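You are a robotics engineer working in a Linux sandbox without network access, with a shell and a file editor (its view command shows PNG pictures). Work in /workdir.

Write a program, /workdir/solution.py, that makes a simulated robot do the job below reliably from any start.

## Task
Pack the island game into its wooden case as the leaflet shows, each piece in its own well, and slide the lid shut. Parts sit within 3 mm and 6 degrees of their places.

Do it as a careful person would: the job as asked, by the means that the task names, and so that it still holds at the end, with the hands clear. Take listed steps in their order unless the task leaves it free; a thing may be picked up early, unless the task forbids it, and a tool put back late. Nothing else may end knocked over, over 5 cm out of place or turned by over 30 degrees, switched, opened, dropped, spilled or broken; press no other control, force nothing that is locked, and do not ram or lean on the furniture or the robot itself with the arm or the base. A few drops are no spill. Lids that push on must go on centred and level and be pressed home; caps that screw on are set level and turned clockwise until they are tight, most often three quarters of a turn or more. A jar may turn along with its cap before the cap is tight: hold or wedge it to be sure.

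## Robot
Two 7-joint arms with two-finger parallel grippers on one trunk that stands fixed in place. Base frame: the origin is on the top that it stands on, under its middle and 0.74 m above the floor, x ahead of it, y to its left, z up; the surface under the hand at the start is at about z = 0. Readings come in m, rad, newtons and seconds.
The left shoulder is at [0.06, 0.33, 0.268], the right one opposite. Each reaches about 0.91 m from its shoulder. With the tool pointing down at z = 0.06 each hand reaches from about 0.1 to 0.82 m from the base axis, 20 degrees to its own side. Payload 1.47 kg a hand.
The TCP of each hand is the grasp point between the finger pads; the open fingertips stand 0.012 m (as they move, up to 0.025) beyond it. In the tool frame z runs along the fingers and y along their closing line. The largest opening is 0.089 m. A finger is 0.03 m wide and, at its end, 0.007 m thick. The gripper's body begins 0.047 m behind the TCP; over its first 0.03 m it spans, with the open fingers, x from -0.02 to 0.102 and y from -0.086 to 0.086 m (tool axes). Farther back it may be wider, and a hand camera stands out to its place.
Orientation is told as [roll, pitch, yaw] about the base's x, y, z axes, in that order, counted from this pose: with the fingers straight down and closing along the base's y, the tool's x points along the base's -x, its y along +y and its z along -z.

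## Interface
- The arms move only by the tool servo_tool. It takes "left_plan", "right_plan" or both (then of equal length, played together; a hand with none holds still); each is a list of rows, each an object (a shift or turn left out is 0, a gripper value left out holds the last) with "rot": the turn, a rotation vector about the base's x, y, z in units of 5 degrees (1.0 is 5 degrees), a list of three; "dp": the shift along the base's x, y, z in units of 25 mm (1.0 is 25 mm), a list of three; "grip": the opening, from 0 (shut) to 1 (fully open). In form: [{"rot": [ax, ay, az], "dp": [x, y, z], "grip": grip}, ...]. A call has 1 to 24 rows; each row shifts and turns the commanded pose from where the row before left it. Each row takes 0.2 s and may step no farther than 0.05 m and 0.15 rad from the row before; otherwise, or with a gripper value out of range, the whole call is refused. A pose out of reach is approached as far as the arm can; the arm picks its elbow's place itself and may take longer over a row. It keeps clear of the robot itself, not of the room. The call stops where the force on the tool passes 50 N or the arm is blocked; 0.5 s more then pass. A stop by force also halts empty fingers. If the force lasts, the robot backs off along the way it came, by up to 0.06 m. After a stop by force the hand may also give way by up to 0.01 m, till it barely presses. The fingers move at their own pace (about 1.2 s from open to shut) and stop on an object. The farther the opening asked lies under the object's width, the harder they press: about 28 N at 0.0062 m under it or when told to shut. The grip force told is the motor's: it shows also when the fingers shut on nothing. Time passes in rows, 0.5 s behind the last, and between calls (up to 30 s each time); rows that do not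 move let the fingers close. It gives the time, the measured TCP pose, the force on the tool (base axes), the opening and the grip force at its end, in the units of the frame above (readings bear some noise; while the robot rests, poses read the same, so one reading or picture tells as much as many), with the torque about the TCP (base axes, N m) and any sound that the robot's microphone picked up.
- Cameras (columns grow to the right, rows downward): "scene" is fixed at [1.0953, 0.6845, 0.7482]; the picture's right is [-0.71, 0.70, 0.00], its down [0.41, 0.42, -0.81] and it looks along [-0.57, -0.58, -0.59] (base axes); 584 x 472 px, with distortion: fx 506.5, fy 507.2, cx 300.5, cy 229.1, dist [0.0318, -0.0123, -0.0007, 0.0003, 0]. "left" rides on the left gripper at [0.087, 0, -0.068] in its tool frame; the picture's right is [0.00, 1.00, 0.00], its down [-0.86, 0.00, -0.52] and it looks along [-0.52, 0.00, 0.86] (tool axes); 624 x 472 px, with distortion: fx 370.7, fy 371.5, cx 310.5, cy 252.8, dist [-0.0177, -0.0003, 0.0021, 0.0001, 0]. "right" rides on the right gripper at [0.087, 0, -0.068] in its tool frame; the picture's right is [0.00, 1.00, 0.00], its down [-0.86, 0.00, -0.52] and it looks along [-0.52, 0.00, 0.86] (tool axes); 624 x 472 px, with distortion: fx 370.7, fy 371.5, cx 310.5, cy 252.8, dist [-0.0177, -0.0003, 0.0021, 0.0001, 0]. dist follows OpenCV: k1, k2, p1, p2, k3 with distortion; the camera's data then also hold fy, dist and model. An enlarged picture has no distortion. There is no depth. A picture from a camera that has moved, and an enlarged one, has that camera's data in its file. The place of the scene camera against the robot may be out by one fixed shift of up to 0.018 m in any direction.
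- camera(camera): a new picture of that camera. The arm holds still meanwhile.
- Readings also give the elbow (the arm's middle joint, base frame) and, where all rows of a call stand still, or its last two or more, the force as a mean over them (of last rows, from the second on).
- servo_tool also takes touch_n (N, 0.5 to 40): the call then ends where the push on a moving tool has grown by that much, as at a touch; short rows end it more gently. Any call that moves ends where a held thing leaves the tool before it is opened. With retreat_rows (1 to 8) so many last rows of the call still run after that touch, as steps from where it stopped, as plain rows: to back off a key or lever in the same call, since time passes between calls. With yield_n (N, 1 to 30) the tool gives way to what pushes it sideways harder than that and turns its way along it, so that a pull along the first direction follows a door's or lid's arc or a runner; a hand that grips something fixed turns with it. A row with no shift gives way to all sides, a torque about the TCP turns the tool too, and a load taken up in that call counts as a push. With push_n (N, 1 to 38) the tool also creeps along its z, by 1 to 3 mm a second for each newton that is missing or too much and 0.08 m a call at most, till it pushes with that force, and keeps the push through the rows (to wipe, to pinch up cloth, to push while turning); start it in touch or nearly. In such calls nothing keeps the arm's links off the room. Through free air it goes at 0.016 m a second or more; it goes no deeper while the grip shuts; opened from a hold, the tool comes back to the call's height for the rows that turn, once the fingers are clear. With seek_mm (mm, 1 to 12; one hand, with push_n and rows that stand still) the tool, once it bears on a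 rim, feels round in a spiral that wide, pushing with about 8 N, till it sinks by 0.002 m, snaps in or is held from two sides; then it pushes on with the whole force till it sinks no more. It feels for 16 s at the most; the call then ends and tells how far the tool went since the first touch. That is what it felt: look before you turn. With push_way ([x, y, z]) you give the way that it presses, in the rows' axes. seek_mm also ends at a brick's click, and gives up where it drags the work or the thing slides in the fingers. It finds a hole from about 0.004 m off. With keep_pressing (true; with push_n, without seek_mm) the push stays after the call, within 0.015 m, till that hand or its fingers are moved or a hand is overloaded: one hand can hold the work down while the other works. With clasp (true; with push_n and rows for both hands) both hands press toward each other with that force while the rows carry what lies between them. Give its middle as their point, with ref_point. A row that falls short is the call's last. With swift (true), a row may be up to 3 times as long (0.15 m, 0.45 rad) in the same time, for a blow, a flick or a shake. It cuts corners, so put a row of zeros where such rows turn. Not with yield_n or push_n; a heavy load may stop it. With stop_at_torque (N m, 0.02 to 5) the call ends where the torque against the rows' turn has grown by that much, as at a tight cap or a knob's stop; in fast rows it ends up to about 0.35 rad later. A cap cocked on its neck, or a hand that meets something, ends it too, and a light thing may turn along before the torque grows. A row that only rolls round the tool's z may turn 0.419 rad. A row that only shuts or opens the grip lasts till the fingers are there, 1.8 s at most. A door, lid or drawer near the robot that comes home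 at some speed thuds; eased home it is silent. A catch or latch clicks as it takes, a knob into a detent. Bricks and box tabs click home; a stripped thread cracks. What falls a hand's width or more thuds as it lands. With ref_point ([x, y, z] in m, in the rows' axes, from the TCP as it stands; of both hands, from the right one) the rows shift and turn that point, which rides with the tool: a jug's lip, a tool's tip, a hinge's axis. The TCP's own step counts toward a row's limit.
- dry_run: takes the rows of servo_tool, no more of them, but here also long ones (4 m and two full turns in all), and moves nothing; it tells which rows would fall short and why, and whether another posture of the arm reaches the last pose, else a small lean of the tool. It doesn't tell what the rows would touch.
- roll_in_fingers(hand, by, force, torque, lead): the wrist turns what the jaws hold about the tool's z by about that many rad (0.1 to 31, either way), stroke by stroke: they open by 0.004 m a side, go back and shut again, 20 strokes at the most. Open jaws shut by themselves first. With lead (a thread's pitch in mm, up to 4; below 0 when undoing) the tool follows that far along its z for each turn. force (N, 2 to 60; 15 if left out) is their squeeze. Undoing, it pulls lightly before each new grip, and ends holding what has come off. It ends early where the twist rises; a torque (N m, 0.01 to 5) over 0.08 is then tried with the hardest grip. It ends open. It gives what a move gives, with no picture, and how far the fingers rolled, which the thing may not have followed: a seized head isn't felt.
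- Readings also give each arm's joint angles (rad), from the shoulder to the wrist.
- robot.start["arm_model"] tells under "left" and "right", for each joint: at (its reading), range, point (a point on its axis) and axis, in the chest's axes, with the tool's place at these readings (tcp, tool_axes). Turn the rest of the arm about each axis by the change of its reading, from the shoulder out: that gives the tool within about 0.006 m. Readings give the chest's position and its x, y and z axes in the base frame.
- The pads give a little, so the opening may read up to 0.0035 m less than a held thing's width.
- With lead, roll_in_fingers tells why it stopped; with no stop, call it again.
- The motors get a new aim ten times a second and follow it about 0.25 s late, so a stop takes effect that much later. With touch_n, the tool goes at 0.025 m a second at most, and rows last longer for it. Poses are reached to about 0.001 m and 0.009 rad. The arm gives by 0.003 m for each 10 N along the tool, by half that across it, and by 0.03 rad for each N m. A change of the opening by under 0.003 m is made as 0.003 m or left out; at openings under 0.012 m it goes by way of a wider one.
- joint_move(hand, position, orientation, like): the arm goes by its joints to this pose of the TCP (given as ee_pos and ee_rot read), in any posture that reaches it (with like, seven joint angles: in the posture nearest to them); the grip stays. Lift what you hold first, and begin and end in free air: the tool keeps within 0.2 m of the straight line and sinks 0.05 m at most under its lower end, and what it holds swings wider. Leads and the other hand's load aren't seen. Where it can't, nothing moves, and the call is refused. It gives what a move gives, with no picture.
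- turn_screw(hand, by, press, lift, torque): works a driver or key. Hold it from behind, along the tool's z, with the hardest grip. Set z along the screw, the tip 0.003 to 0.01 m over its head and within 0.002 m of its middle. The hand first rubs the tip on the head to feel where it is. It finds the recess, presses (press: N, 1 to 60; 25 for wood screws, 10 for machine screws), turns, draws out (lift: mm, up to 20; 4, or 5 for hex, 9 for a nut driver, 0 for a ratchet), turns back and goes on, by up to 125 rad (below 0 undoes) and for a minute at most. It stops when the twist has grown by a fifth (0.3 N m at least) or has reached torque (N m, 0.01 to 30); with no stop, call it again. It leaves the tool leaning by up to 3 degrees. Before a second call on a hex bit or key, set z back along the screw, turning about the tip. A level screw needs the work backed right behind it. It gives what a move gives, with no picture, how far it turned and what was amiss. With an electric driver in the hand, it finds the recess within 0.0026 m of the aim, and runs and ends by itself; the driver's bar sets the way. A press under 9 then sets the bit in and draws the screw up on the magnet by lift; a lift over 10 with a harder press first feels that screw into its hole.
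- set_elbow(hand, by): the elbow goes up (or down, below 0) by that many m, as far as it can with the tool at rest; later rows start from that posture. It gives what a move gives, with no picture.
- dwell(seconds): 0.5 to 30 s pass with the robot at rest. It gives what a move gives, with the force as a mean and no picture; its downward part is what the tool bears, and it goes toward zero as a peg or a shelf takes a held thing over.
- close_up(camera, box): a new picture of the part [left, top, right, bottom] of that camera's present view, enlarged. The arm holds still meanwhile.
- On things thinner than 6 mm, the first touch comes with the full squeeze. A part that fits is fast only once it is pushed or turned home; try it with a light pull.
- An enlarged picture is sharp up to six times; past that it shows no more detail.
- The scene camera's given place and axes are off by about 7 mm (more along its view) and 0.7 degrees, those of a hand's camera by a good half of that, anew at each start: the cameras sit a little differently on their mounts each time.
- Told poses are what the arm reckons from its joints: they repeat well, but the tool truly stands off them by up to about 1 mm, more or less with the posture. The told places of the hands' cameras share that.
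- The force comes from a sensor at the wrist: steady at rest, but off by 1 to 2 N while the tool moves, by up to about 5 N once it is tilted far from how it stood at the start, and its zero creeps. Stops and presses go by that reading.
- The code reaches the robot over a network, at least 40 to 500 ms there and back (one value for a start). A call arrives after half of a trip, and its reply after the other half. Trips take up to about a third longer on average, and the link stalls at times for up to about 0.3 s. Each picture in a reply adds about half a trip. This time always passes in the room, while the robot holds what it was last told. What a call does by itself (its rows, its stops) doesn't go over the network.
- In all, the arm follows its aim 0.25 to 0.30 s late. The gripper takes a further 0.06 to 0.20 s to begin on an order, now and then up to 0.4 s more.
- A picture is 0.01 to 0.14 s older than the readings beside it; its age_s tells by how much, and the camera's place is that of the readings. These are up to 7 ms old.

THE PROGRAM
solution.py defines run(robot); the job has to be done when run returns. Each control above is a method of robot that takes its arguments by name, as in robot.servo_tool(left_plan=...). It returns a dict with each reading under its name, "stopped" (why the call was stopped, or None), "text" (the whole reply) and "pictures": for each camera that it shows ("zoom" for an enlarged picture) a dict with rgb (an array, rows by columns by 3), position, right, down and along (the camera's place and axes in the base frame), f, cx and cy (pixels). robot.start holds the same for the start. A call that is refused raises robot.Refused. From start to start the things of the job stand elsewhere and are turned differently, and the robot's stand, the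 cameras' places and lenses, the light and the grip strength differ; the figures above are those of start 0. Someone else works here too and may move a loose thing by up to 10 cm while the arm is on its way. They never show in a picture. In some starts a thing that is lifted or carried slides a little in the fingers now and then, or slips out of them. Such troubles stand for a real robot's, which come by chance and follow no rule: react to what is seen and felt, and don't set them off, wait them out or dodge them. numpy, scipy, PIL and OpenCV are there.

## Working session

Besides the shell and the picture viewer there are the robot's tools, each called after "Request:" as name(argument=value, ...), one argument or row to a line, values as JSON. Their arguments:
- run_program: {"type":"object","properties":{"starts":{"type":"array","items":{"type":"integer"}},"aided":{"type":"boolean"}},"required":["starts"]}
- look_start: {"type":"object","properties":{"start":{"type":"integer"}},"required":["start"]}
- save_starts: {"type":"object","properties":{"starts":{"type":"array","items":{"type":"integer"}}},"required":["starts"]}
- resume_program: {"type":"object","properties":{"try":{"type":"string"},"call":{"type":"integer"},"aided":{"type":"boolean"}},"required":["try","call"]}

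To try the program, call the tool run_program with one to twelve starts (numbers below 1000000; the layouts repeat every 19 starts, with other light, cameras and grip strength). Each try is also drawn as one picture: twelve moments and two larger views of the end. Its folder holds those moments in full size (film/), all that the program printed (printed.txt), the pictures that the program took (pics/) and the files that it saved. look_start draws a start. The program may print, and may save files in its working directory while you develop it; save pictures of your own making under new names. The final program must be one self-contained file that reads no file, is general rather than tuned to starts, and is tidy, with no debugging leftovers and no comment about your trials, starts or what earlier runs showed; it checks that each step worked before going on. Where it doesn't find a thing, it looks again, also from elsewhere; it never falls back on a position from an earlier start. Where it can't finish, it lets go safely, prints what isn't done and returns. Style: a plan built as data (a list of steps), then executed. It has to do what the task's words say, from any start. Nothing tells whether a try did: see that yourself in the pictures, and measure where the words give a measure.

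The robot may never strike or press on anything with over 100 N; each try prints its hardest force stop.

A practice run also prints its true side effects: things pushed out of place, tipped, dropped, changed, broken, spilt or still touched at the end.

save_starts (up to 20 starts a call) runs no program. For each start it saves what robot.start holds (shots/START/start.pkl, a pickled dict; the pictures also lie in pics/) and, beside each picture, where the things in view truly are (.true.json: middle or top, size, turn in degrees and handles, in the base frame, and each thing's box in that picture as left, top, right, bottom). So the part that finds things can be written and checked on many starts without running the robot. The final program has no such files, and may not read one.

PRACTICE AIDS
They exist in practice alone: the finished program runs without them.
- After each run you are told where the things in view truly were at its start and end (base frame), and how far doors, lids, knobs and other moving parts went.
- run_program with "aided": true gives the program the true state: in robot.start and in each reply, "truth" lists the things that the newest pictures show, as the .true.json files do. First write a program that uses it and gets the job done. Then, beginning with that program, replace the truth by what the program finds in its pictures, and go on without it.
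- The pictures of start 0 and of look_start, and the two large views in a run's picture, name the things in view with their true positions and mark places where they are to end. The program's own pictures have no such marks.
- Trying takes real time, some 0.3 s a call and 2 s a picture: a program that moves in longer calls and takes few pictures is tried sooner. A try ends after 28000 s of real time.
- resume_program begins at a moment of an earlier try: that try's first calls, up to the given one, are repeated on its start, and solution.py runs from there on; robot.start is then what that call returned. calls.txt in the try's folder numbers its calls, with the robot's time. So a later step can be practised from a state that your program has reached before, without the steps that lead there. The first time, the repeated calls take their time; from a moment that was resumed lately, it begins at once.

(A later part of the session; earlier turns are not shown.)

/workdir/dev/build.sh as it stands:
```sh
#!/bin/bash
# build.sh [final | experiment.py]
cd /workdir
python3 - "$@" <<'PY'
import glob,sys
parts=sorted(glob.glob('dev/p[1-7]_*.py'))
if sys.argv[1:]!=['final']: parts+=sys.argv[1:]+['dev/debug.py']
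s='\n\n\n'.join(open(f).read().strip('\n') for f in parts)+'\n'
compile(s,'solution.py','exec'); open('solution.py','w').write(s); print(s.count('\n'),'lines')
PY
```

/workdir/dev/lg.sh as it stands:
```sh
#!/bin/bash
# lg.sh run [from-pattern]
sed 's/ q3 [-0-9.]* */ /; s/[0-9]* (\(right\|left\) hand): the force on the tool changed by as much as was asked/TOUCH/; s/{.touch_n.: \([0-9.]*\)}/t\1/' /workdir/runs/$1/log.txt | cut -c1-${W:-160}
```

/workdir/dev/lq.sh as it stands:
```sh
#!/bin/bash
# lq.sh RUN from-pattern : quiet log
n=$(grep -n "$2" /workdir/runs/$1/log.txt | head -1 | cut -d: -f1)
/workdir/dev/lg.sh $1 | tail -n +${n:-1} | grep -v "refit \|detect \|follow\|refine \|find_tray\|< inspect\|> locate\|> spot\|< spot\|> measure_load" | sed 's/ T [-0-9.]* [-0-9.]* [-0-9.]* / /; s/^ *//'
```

Request:
run_program(
  starts=[307,308,309,310,311,312,313,314,315,316,317,318],
)

```text
start 307: the program ran to its end; ended at 555 s after 382 calls; force stops 0; side effects: none; picture: runs/029_start307/film.png
truly, at the start (base frame, m): game case middle [0.566, -0.019, 0.032], turned 8.0 degrees; player box middle [0.43, -0.285, 0.023], turned 90.0 degrees; player box middle [0.43, -0.415, 0.023], turned 90.0 degrees; player box middle [0.43, -0.22, 0.023], turned 90.0 degrees; player box middle [0.43, -0.35, 0.023], turned 90.0 degrees; card deck middle [0.515, -0.26, 0.027], turned 90.0 degrees; card deck middle [0.515, -0.375, 0.027], turned 90.0 degrees; sand timer middle [0.6, -0.382, 0.017], turned -180.0 degrees; game die middle [0.6, -0.285, 0.015], turned 90.0 degrees; game die middle [0.601, 0.294, 0.015], turned 88.0 degrees; coin pot middle [0.598, 0.214, 0.022], turned 88.0 degrees; lighthouse pawn middle [0.6, -0.22, 0.026],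 turned 90.0 degrees; sliding lid middle [0.472, 0.237, 0.027], turned 90.0 degrees; island game tray middle [0.515, -0.315, 0.008], turned 90.0 degrees; island game tray middle [0.501, 0.297, 0.009], turned 88.0 degrees; island game leaflet middle [0.235, 0.007, 0.133], turned 91.0 degrees
truly, at the end (base frame, m): game case middle [0.48, -0.011, 0.032], turned 90.0 degrees; sliding lid middle [0.48, -0.008, 0.064], turned 90.0 degrees; island game tray middle [0.515, -0.315, 0.008], turned 90.0 degrees; island game tray middle [0.501, 0.297, 0.009], turned 88.0 degrees; green shorts middle [0.286, -0.612, 0.036], its own corners (two of the hem, then the upper outer ends) [[0.246, -0.66, 0.005], [0.356, -0.64, 0.005], [0.373, -0.663, 0.03], [0.243, -0.703, 0.009]], the middle of its top edge [0.371, -0.62, 0.049], 19% lying open; clothes basket middle [0.295, -0.61, 0.043], turned 90.0 degrees
Trying to put the yellow box into its well: something is in the way to the yellow box.
The game is packed and the lid is shut.

start 308: the program ran to its end; ended at 519 s after 366 calls; force stops 0; side effects: none; picture: runs/029_start308/film.png
truly, at the start (base frame, m): game case middle [0.491, 0.098, 0.032], turned 89.0 degrees; player box middle [0.43, -0.185, 0.023], turned 90.0 degrees; player box middle [0.43, -0.315, 0.023], turned 90.0 degrees; player box middle [0.43, -0.12, 0.023], turned 90.0 degrees; player box middle [0.43, -0.25, 0.023], turned 90.0 degrees; card deck middle [0.515, -0.16, 0.027], turned 90.0 degrees; card deck middle [0.515, -0.275, 0.027], turned 90.0 degrees; sand timer middle [0.6, -0.282, 0.017], turned -180.0 degrees; game die middle [0.6, -0.185, 0.015], turned 90.0 degrees; game die middle [0.619,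 0.455, 0.015], turned 97.0 degrees; coin pot middle [0.628, 0.376, 0.022], turned 97.0 degrees; lighthouse pawn middle [0.6, -0.12, 0.026], turned 90.0 degrees; sliding lid middle [0.44, 0.556, 0.027], turned -133.0 degrees; island game leaflet middle [0.201, -0.038, 0.133], turned 90.0 degrees; island game tray middle [0.519, 0.444, 0.009], turned 97.0 degrees; island game tray middle [0.515, -0.215, 0.008], turned 90.0 degrees
truly, at the end (base frame, m): game case middle [0.48, 0.06, 0.032], turned 90.0 degrees; sliding lid middle [0.481, 0.065, 0.064], turned 90.0 degrees; island game tray middle [0.519, 0.443, 0.009], turned 97.0 degrees; green shorts middle [0.286, -0.512, 0.036], its own corners (two of the hem, then the upper outer ends) [[0.246, -0.56, 0.005], [0.356, -0.54, 0.005], [0.373, -0.563, 0.03], [0.243, -0.603, 0.009]], the middle of its top edge [0.371, -0.52, 0.049], 19% lying open; clothes basket middle [0.295, -0.51, 0.043], turned 90.0 degrees; island game tray middle [0.515, -0.215, 0.008], turned 90.0 degrees
The game is packed and the lid is shut.

start 309: the program ran to its end; ended at 713 s after 422 calls; force stops 0; side effects: none; picture: runs/029_start309/film.png
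truly, at the start (base frame, m): game case middle [0.527, -0.02, 0.032], turned -17.0 degrees; player box middle [0.446, -0.287, 0.023], turned 90.0 degrees; player box middle [0.446, -0.417, 0.023], turned 90.0 degrees; player box middle [0.446, -0.222, 0.023], turned 90.0 degrees; player box middle [0.446, -0.352, 0.023], turned 90.0 degrees; card deck middle [0.531, -0.262, 0.027], turned 90.0 degrees; card deck middle [0.531, -0.377, 0.027], turned 90.0 degrees; sand timer middle [0.616, -0.385, 0.017], turned 180.0 degrees; game die middle [0.616, -0.288, 0.015], turned 90.0 degrees; game die middle [0.605, 0.306, 0.015], turned 93.0 degrees; coin pot middle [0.609, 0.226, 0.022], turned 93.0 degrees; lighthouse pawn middle [0.616, -0.223, 0.026], turned 90.0 degrees; sliding lid middle [0.42, 0.351, 0.027], turned 37.0 degrees; island game tray middle [0.531, -0.317, 0.008], turned 90.0 degrees; island game leaflet middle [0.203, -0.02, 0.133], turned 93.0 degrees; island game tray middle [0.505, 0.3, 0.009], turned 93.0 degrees
truly, at the end (base frame, m): game case middle [0.478, -0.002, 0.032], turned 91.0 degrees; sliding lid middle [0.477, 0.002, 0.064], turned 91.0 degrees; island game tray middle [0.531, -0.317, 0.008], turned 90.0 degrees; island game tray middle [0.505, 0.3, 0.009], turned 93.0 degrees; green shorts middle [0.286, -0.612, 0.036], its own corners (two of the hem, then the upper outer ends) [[0.246, -0.66, 0.005], [0.356, -0.64, 0.005], [0.373, -0.663, 0.03], [0.243, -0.703, 0.009]], the middle of its top edge [0.371, -0.62, 0.049], 19% lying open; clothes basket middle [0.295, -0.61, 0.043], turned 90.0 degrees
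Trying to stand the case so that the lid can slide in: the case has moved.
Trying to put the coin pot into its well: the coin pot slipped out of the fingers.
The game is packed and the lid is shut.

start 310: the program ran to its end; ended at 500 s after 356 calls; force stops 0; side effects: none; picture: runs/029_start310/film.png
truly, at the start (base frame, m): game case middle [0.524, 0.038, 0.032], turned 16.0 degrees; player box middle [0.43, -0.235, 0.023], turned 90.0 degrees; player box middle [0.43, -0.365, 0.023], turned 90.0 degrees; player box middle [0.43, -0.17, 0.023], turned 90.0 degrees; player box middle [0.43, -0.3, 0.023], turned 90.0 degrees; card deck middle [0.515, -0.21, 0.027], turned 90.0 degrees; card deck middle [0.515, -0.325, 0.027], turned 90.0 degrees; sand timer middle [0.6, -0.333, 0.017], turned -180.0 degrees; game die middle [0.6, -0.235, 0.015], turned 90.0 degrees; game die middle [0.62, 0.372, 0.015], turned 86.0 degrees; coin pot middle [0.615, 0.292, 0.022], turned 86.0 degrees; lighthouse pawn middle [0.6, -0.17, 0.026], turned 90.0 degrees; sliding lid middle [0.441, 0.456, 0.028], turned 72.0 degrees; island game leaflet middle [0.227, -0.019, 0.133], turned 90.0 degrees; island game tray middle [0.515, -0.265, 0.008], turned 90.0 degrees; island game tray middle [0.521, 0.378, 0.009], turned 86.0 degrees
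truly, at the end (base frame, m): game case middle [0.48, 0.012, 0.032], turned 90.0 degrees; sliding lid middle [0.48, 0.016, 0.064], turned 90.0 degrees; island game tray middle [0.521, 0.378, 0.009], turned 86.0 degrees; green shorts middle [0.286, -0.562, 0.036], its own corners (two of the hem, then the upper outer ends) [[0.246, -0.61, 0.005], [0.356, -0.591, 0.005], [0.373, -0.613, 0.03], [0.243, -0.653, 0.009]], the middle of its top edge [0.371, -0.57, 0.049], 19% lying open; clothes basket middle [0.295, -0.56, 0.043], turned 90.0 degrees; island game tray middle [0.515, -0.265, 0.008], turned 90.0 degrees
The game is packed and the lid is shut.

start 311: the program ran to its end; ended at 804 s after 414 calls; force stops 0; side effects: none; picture: runs/029_start311/film.png
truly, at the start (base frame, m): game case middle [0.431, 0.041, 0.032], turned -176.0 degrees; player box middle [0.387, -0.275, 0.023], turned 86.0 degrees; player box middle [0.377, -0.404, 0.023], turned 86.0 degrees; player box middle [0.392, -0.21, 0.023], turned 86.0 degrees; player box middle [0.382, -0.339, 0.023], turned 86.0 degrees; card deck middle [0.474, -0.256, 0.027], turned 86.0 degrees; card deck middle [0.465, -0.371, 0.027], turned 86.0 degrees; sand timer middle [0.549, -0.385, 0.017], turned 176.0 degrees; game die middle [0.557, -0.288, 0.015], turned 86.0 degrees; game die middle [0.565, 0.33, 0.015], turned 94.0 degrees; coin pot middle [0.571, 0.25, 0.022], turned 94.0 degrees; lighthouse pawn middle [0.561, -0.223, 0.026], turned 86.0 degrees; sliding lid middle [0.378, 0.412, 0.027], turned 4.0 degrees; island game leaflet middle [0.173, 0.014, 0.133], turned 87.0 degrees; island game tray middle [0.466, 0.323, 0.009], turned 94.0 degrees; island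 game tray middle [0.469, -0.311, 0.008], turned 86.0 degrees
truly, at the end (base frame, m): game case middle [0.479, -0.001, 0.032], turned 90.0 degrees; sliding lid middle [0.48, 0.003, 0.064], turned 90.0 degrees; island game tray middle [0.466, 0.323, 0.009], turned 94.0 degrees; island game tray middle [0.469, -0.311, 0.008], turned 86.0 degrees; clothes basket middle [0.245, -0.61, 0.043], turned 90.0 degrees; green shorts middle [0.236, -0.612, 0.036], its own corners (two of the hem, then the upper outer ends) [[0.196, -0.66, 0.005], [0.306, -0.64, 0.005], [0.323, -0.663, 0.03], [0.193, -0.703, 0.009]], the middle of its top edge [0.321, -0.62, 0.049], 19% lying open
The game is packed and the lid is shut.

start 312: the program ran to its end; ended at 517 s after 356 calls; force stops 0; side effects: none; picture: runs/029_start312/film.png
truly, at the start (base frame, m): game case middle [0.554, 0.123, 0.032], turned 2.0 degrees; player box middle [0.427, -0.193, 0.023], turned 93.0 degrees; player box middle [0.433, -0.322, 0.023], turned 93.0 degrees; player box middle [0.424, -0.128, 0.023], turned 93.0 degrees; player box middle [0.43, -0.258, 0.023], turned 93.0 degrees; card deck middle [0.511, -0.164, 0.027], turned 93.0 degrees; card deck middle [0.516, -0.278, 0.027], turned 93.0 degrees; sand timer middle [0.602, -0.282, 0.017], turned -177.0 degrees; game die middle [0.597, -0.185, 0.015], turned 93.0 degrees; game die middle [0.616, 0.398, 0.015], turned 94.0 degrees; coin pot middle [0.622, 0.319, 0.022], turned 94.0 degrees; lighthouse pawn middle [0.594, -0.12, 0.026], turned 93.0 degrees; sliding lid middle [0.441, 0.426, 0.028], turned 94.0 degrees; island game leaflet middle [0.222, -0.022, 0.133], turned 86.0 degrees; island game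 tray middle [0.514, -0.219, 0.008], turned 93.0 degrees; island game tray middle [0.516, 0.391, 0.009], turned 94.0 degrees
truly, at the end (base frame, m): game case middle [0.479, 0.061, 0.032], turned 90.0 degrees; sliding lid middle [0.479, 0.065, 0.064], turned 90.0 degrees; island game tray middle [0.516, 0.391, 0.009], turned 94.0 degrees; green shorts middle [0.286, -0.512, 0.036], its own corners (two of the hem, then the upper outer ends) [[0.246, -0.56, 0.005], [0.356, -0.54, 0.005], [0.373, -0.563, 0.03], [0.243, -0.603, 0.009]], the middle of its top edge [0.371, -0.52, 0.049], 19% lying open; clothes basket middle [0.295, -0.51, 0.043], turned 90.0 degrees; island game tray middle [0.514, -0.219, 0.008], turned 93.0 degrees
The game is packed and the lid is shut.

start 313: the program ran to its end; ended at 605 s after 404 calls; force stops 0; side effects: none; picture: runs/029_start313/film.png
truly, at the start (base frame, m): game case middle [0.433, -0.058, 0.032], turned -78.0 degrees; player box middle [0.367, -0.339, 0.023], turned 92.0 degrees; player box middle [0.371, -0.469, 0.023], turned 92.0 degrees; player box middle [0.365, -0.274, 0.023], turned 92.0 degrees; player box middle [0.369, -0.404, 0.023], turned 92.0 degrees; card deck middle [0.451, -0.312, 0.027], turned 92.0 degrees; card deck middle [0.455, -0.427, 0.027], turned 92.0 degrees; sand timer middle [0.54, -0.432, 0.017], turned -178.0 degrees; game die middle [0.537, -0.334, 0.015], turned 92.0 degrees; game die middle [0.568, 0.285, 0.015], turned 87.0 degrees; coin pot middle [0.564, 0.205, 0.022], turned 87.0 degrees; lighthouse pawn middle [0.535, -0.269, 0.026], turned 92.0 degrees; sliding lid middle [0.347, 0.363, 0.027], turned 26.0 degrees; island game tray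 middle [0.453, -0.367, 0.008], turned 92.0 degrees; island game leaflet middle [0.183, -0.026, 0.133], turned 91.0 degrees; island game tray middle [0.468, 0.291, 0.009], turned 87.0 degrees
truly, at the end (base frame, m): game case middle [0.479, 0.0, 0.032], turned 91.0 degrees; sliding lid middle [0.478, 0.004, 0.064], turned 91.0 degrees; island game tray middle [0.453, -0.367, 0.008], turned 92.0 degrees; island game tray middle [0.468, 0.291, 0.009], turned 87.0 degrees; clothes basket middle [0.245, -0.66, 0.043], turned 90.0 degrees; green shorts middle [0.236, -0.662, 0.036], its own corners (two of the hem, then the upper outer ends) [[0.196, -0.71, 0.005], [0.306, -0.69, 0.005], [0.323, -0.713, 0.03], [0.193, -0.753, 0.009]], the middle of its top edge [0.321, -0.67, 0.049], 19% lying open
The game is packed and the lid is shut.

start 314: the program ran to its end; ended at 582 s after 358 calls; force stops 0; side effects: none; picture: runs/029_start314/film.png
truly, at the start (base frame, m): game case middle [0.506, -0.045, 0.032], turned -167.0 degrees; player box middle [0.43, -0.285, 0.023], turned 90.0 degrees; player box middle [0.43, -0.415, 0.023], turned 90.0 degrees; player box middle [0.43, -0.22, 0.023], turned 90.0 degrees; player box middle [0.43, -0.35, 0.023], turned 90.0 degrees; card deck middle [0.515, -0.26, 0.027], turned 90.0 degrees; card deck middle [0.515, -0.375, 0.027], turned 90.0 degrees; sand timer middle [0.6, -0.382, 0.017], turned -180.0 degrees; game die middle [0.6, -0.285, 0.015], turned 90.0 degrees; game die middle [0.607, 0.303, 0.015], turned 88.0 degrees; coin pot middle [0.604, 0.223, 0.022], turned 88.0 degrees; lighthouse pawn middle [0.6, -0.22, 0.026], turned 90.0 degrees; sliding lid middle [0.465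, 0.309, 0.028], turned 88.0 degrees; island game tray middle [0.507, 0.307, 0.009], turned 88.0 degrees; island game leaflet middle [0.204, -0.025, 0.133], turned 94.0 degrees; island game tray middle [0.515, -0.315, 0.008], turned 90.0 degrees
truly, at the end (base frame, m): game case middle [0.48, -0.001, 0.032], turned 90.0 degrees; sliding lid middle [0.481, 0.003, 0.064], turned 90.0 degrees; island game tray middle [0.515, -0.315, 0.008], turned 90.0 degrees; island game tray middle [0.507, 0.307, 0.009], turned 88.0 degrees; green shorts middle [0.286, -0.612, 0.036], its own corners (two of the hem, then the upper outer ends) [[0.246, -0.66, 0.005], [0.356, -0.64, 0.005], [0.373, -0.663, 0.03], [0.243, -0.703, 0.009]], the middle of its top edge [0.371, -0.62, 0.049], 19% lying open; clothes basket middle [0.295, -0.61, 0.043], turned 90.0 degrees
The game is packed and the lid is shut.

start 315: the program ran to its end; ended at 916 s after 564 calls; force stops 0; side effects: none; picture: runs/029_start315/film.png
truly, at the start (base frame, m): game case middle [0.541, -0.003, 0.032], turned -82.0 degrees; player box middle [0.43, -0.285, 0.023], turned 90.0 degrees; player box middle [0.43, -0.415, 0.023], turned 90.0 degrees; player box middle [0.43, -0.22, 0.023], turned 90.0 degrees; player box middle [0.43, -0.35, 0.023], turned 90.0 degrees; card deck middle [0.515, -0.26, 0.027], turned 90.0 degrees; card deck middle [0.515, -0.375, 0.027], turned 90.0 degrees; sand timer middle [0.6, -0.383, 0.017], turned -180.0 degrees; game die middle [0.6, -0.285, 0.015], turned 90.0 degrees; game die middle [0.607, 0.316, 0.015], turned 90.0 degrees; coin pot middle [0.606, 0.236, 0.022], turned 90.0 degrees; lighthouse pawn middle [0.6, -0.22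, 0.026], turned 90.0 degrees; sliding lid middle [0.413, 0.383, 0.027], turned 28.0 degrees; island game leaflet middle [0.201, 0.002, 0.133], turned 89.0 degrees; island game tray middle [0.507, 0.316, 0.009], turned 90.0 degrees; island game tray middle [0.515, -0.315, 0.008], turned 90.0 degrees
truly, at the end (base frame, m): game case middle [0.48, -0.001, 0.032], turned 90.0 degrees; sliding lid middle [0.481, 0.003, 0.064], turned 90.0 degrees; island game tray middle [0.507, 0.316, 0.009], turned 90.0 degrees; island game tray middle [0.515, -0.315, 0.008], turned 90.0 degrees; green shorts middle [0.286, -0.612, 0.036], its own corners (two of the hem, then the upper outer ends) [[0.246, -0.66, 0.005], [0.356, -0.641, 0.005], [0.373, -0.663, 0.03], [0.243, -0.703, 0.009]], the middle of its top edge [0.371, -0.62, 0.049], 19% lying open; clothes basket middle [0.295, -0.61, 0.043], turned 90.0 degrees
Trying to put the lighthouse into its well: the lighthouse slipped out of the fingers.
Trying to put the coin pot into its well: the coin pot slipped out of the fingers.
Trying to feed the lid into its grooves: the lid does not stay in the fingers.
The game is packed and the lid is shut.

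start 316: the program ran to its end; ended at 666 s after 428 calls; force stops 0; side effects: none; picture: runs/029_start316/film.png
truly, at the start (base frame, m): game case middle [0.52, -0.01, 0.032], turned 103.0 degrees; player box middle [0.43, -0.285, 0.023], turned 90.0 degrees; player box middle [0.43, -0.415, 0.023], turned 90.0 degrees; player box middle [0.43, -0.22, 0.023], turned 90.0 degrees; player box middle [0.43, -0.35, 0.023], turned 90.0 degrees; card deck middle [0.515, -0.26, 0.027], turned 90.0 degrees; card deck middle [0.515, -0.375, 0.027], turned 90.0 degrees; sand timer middle [0.6, -0.382, 0.017], turned -180.0 degrees; game die middle [0.6, -0.285, 0.015], turned 90.0 degrees; game die middle [0.625, 0.328, 0.015], turned 92.0 degrees; coin pot middle [0.628, 0.248, 0.022], turned 92.0 degrees; lighthouse pawn middle [0.6, -0.22, 0.026], turned 90.0 degrees; sliding lid middle [0.459, 0.43, 0.027], turned -22.0 degrees; island game leaflet middle [0.237, -0.079, 0.133], turned 94.0 degrees; island game tray middle [0.525, 0.324, 0.009], turned 92.0 degrees; island game tray middle [0.515, -0.315, 0.008], turned 90.0 degrees
truly, at the end (base frame, m): game case middle [0.52, -0.01, 0.032], turned 103.0 degrees; sliding lid middle [0.519, -0.006, 0.064], turned 103.0 degrees; island game tray middle [0.525, 0.324, 0.009], turned 92.0 degrees; island game tray middle [0.515, -0.315, 0.008], turned 90.0 degrees; green shorts middle [0.286, -0.612, 0.036], its own corners (two of the hem, then the upper outer ends) [[0.246, -0.66, 0.005], [0.356, -0.64, 0.005], [0.373, -0.663, 0.03], [0.243, -0.703, 0.009]], the middle of its top edge [0.371, -0.62, 0.049], 19% lying open; clothes basket middle [0.295, -0.61, 0.043], turned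 90.0 degrees
Trying to put the coin pot into its well: the coin pot slipped out of the fingers.
The game is packed and the lid is shut.

start 317: the program ran to its end; ended at 621 s after 368 calls; force stops 0; side effects: none; picture: runs/029_start317/film.png
truly, at the start (base frame, m): game case middle [0.541, 0.098, 0.032], turned 6.0 degrees; player box middle [0.43, -0.185, 0.023], turned 90.0 degrees; player box middle [0.43, -0.315, 0.023], turned 90.0 degrees; player box middle [0.43, -0.12, 0.023], turned 90.0 degrees; player box middle [0.43, -0.25, 0.023], turned 90.0 degrees; card deck middle [0.515, -0.16, 0.027], turned 90.0 degrees; card deck middle [0.515, -0.275, 0.027], turned 90.0 degrees; sand timer middle [0.6, -0.283, 0.017], turned -180.0 degrees; game die middle [0.6, -0.185, 0.015], turned 90.0 degrees; game die middle [0.631, 0.365, 0.015], turned 89.0 degrees; coin pot middle [0.629, 0.285, 0.022], turned 89.0 degrees; lighthouse pawn middle [0.6, -0.12, 0.026], turned 90.0 degrees; sliding lid middle [0.489, 0.369, 0.028], turned 89.0 degrees; island game tray middle [0.515, -0.215, 0.008], turned 90.0 degrees; island game leaflet middle [0.2, 0.011, 0.133], turned 101.0 degrees; island game tray middle [0.531, 0.367, 0.009], turned 89.0 degrees
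truly, at the end (base frame, m): game case middle [0.478, 0.062, 0.032], turned 91.0 degrees; sliding lid middle [0.477, 0.066, 0.064], turned 91.0 degrees; island game tray middle [0.531, 0.367, 0.009], turned 89.0 degrees; green shorts middle [0.286, -0.512, 0.036], its own corners (two of the hem, then the upper outer ends) [[0.246, -0.56, 0.005], [0.356, -0.541, 0.005], [0.373, -0.563, 0.03], [0.243, -0.603, 0.009]], the middle of its top edge [0.371, -0.52, 0.049], 19% lying open; clothes basket middle [0.295, -0.51, 0.043], turned 90.0 degrees; island game tray middle [0.515, -0.215, 0.008], turned 90.0 degrees
The game is packed and the lid is shut.

start 318: the program ran to its end; ended at 797 s after 509 calls; force stops 0; side effects: none; picture: runs/029_start318/film.png
truly, at the start (base frame, m): game case middle [0.495, 0.03, 0.032], turned -79.0 degrees; player box middle [0.39, -0.237, 0.023], turned 88.0 degrees; player box middle [0.386, -0.367, 0.023], turned 88.0 degrees; player box middle [0.392, -0.172, 0.023], turned 88.0 degrees; player box middle [0.388, -0.302, 0.023], turned 88.0 degrees; card deck middle [0.476, -0.214, 0.027], turned 88.0 degrees; card deck middle [0.472, -0.329, 0.027], turned 88.0 degrees; sand timer middle [0.557, -0.339, 0.017], turned 178.0 degrees; game die middle [0.56, -0.242, 0.015], turned 88.0 degrees; game die middle [0.58, 0.374, 0.015], turned 96.0 degrees; coin pot middle [0.589, 0.294, 0.022], turned 96.0 degrees; lighthouse pawn middle [0.562, -0.177, 0.026], turned 88.0 degrees; sliding lid middle [0.438, 0.358, 0.028], turned 96.0 degrees; island game tray middle [0.474, -0.269, 0.008], turned 88.0 degrees; island game leaflet middle [0.192, 0.01, 0.133], turned 94.0 degrees; island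 game tray middle [0.48, 0.363, 0.009], turned 96.0 degrees
truly, at the end (base frame, m): game case middle [0.48, -0.001, 0.032], turned 90.0 degrees; sliding lid middle [0.481, 0.002, 0.064], turned 90.0 degrees; island game tray middle [0.48, 0.363, 0.009], turned 96.0 degrees; island game tray middle [0.474, -0.27, 0.008], turned 88.0 degrees; clothes basket middle [0.245, -0.56, 0.043], turned 90.0 degrees; green shorts middle [0.236, -0.562, 0.036], its own corners (two of the hem, then the upper outer ends) [[0.196, -0.61, 0.005], [0.306, -0.591, 0.005], [0.323, -0.613, 0.03], [0.193, -0.653, 0.009]], the middle of its top edge [0.321, -0.57, 0.049], 19% lying open
Trying to put the lighthouse into its well: the lighthouse slipped out of the fingers.
Trying to slide the lid shut: the case has moved.
The game is packed and the lid is shut.
```

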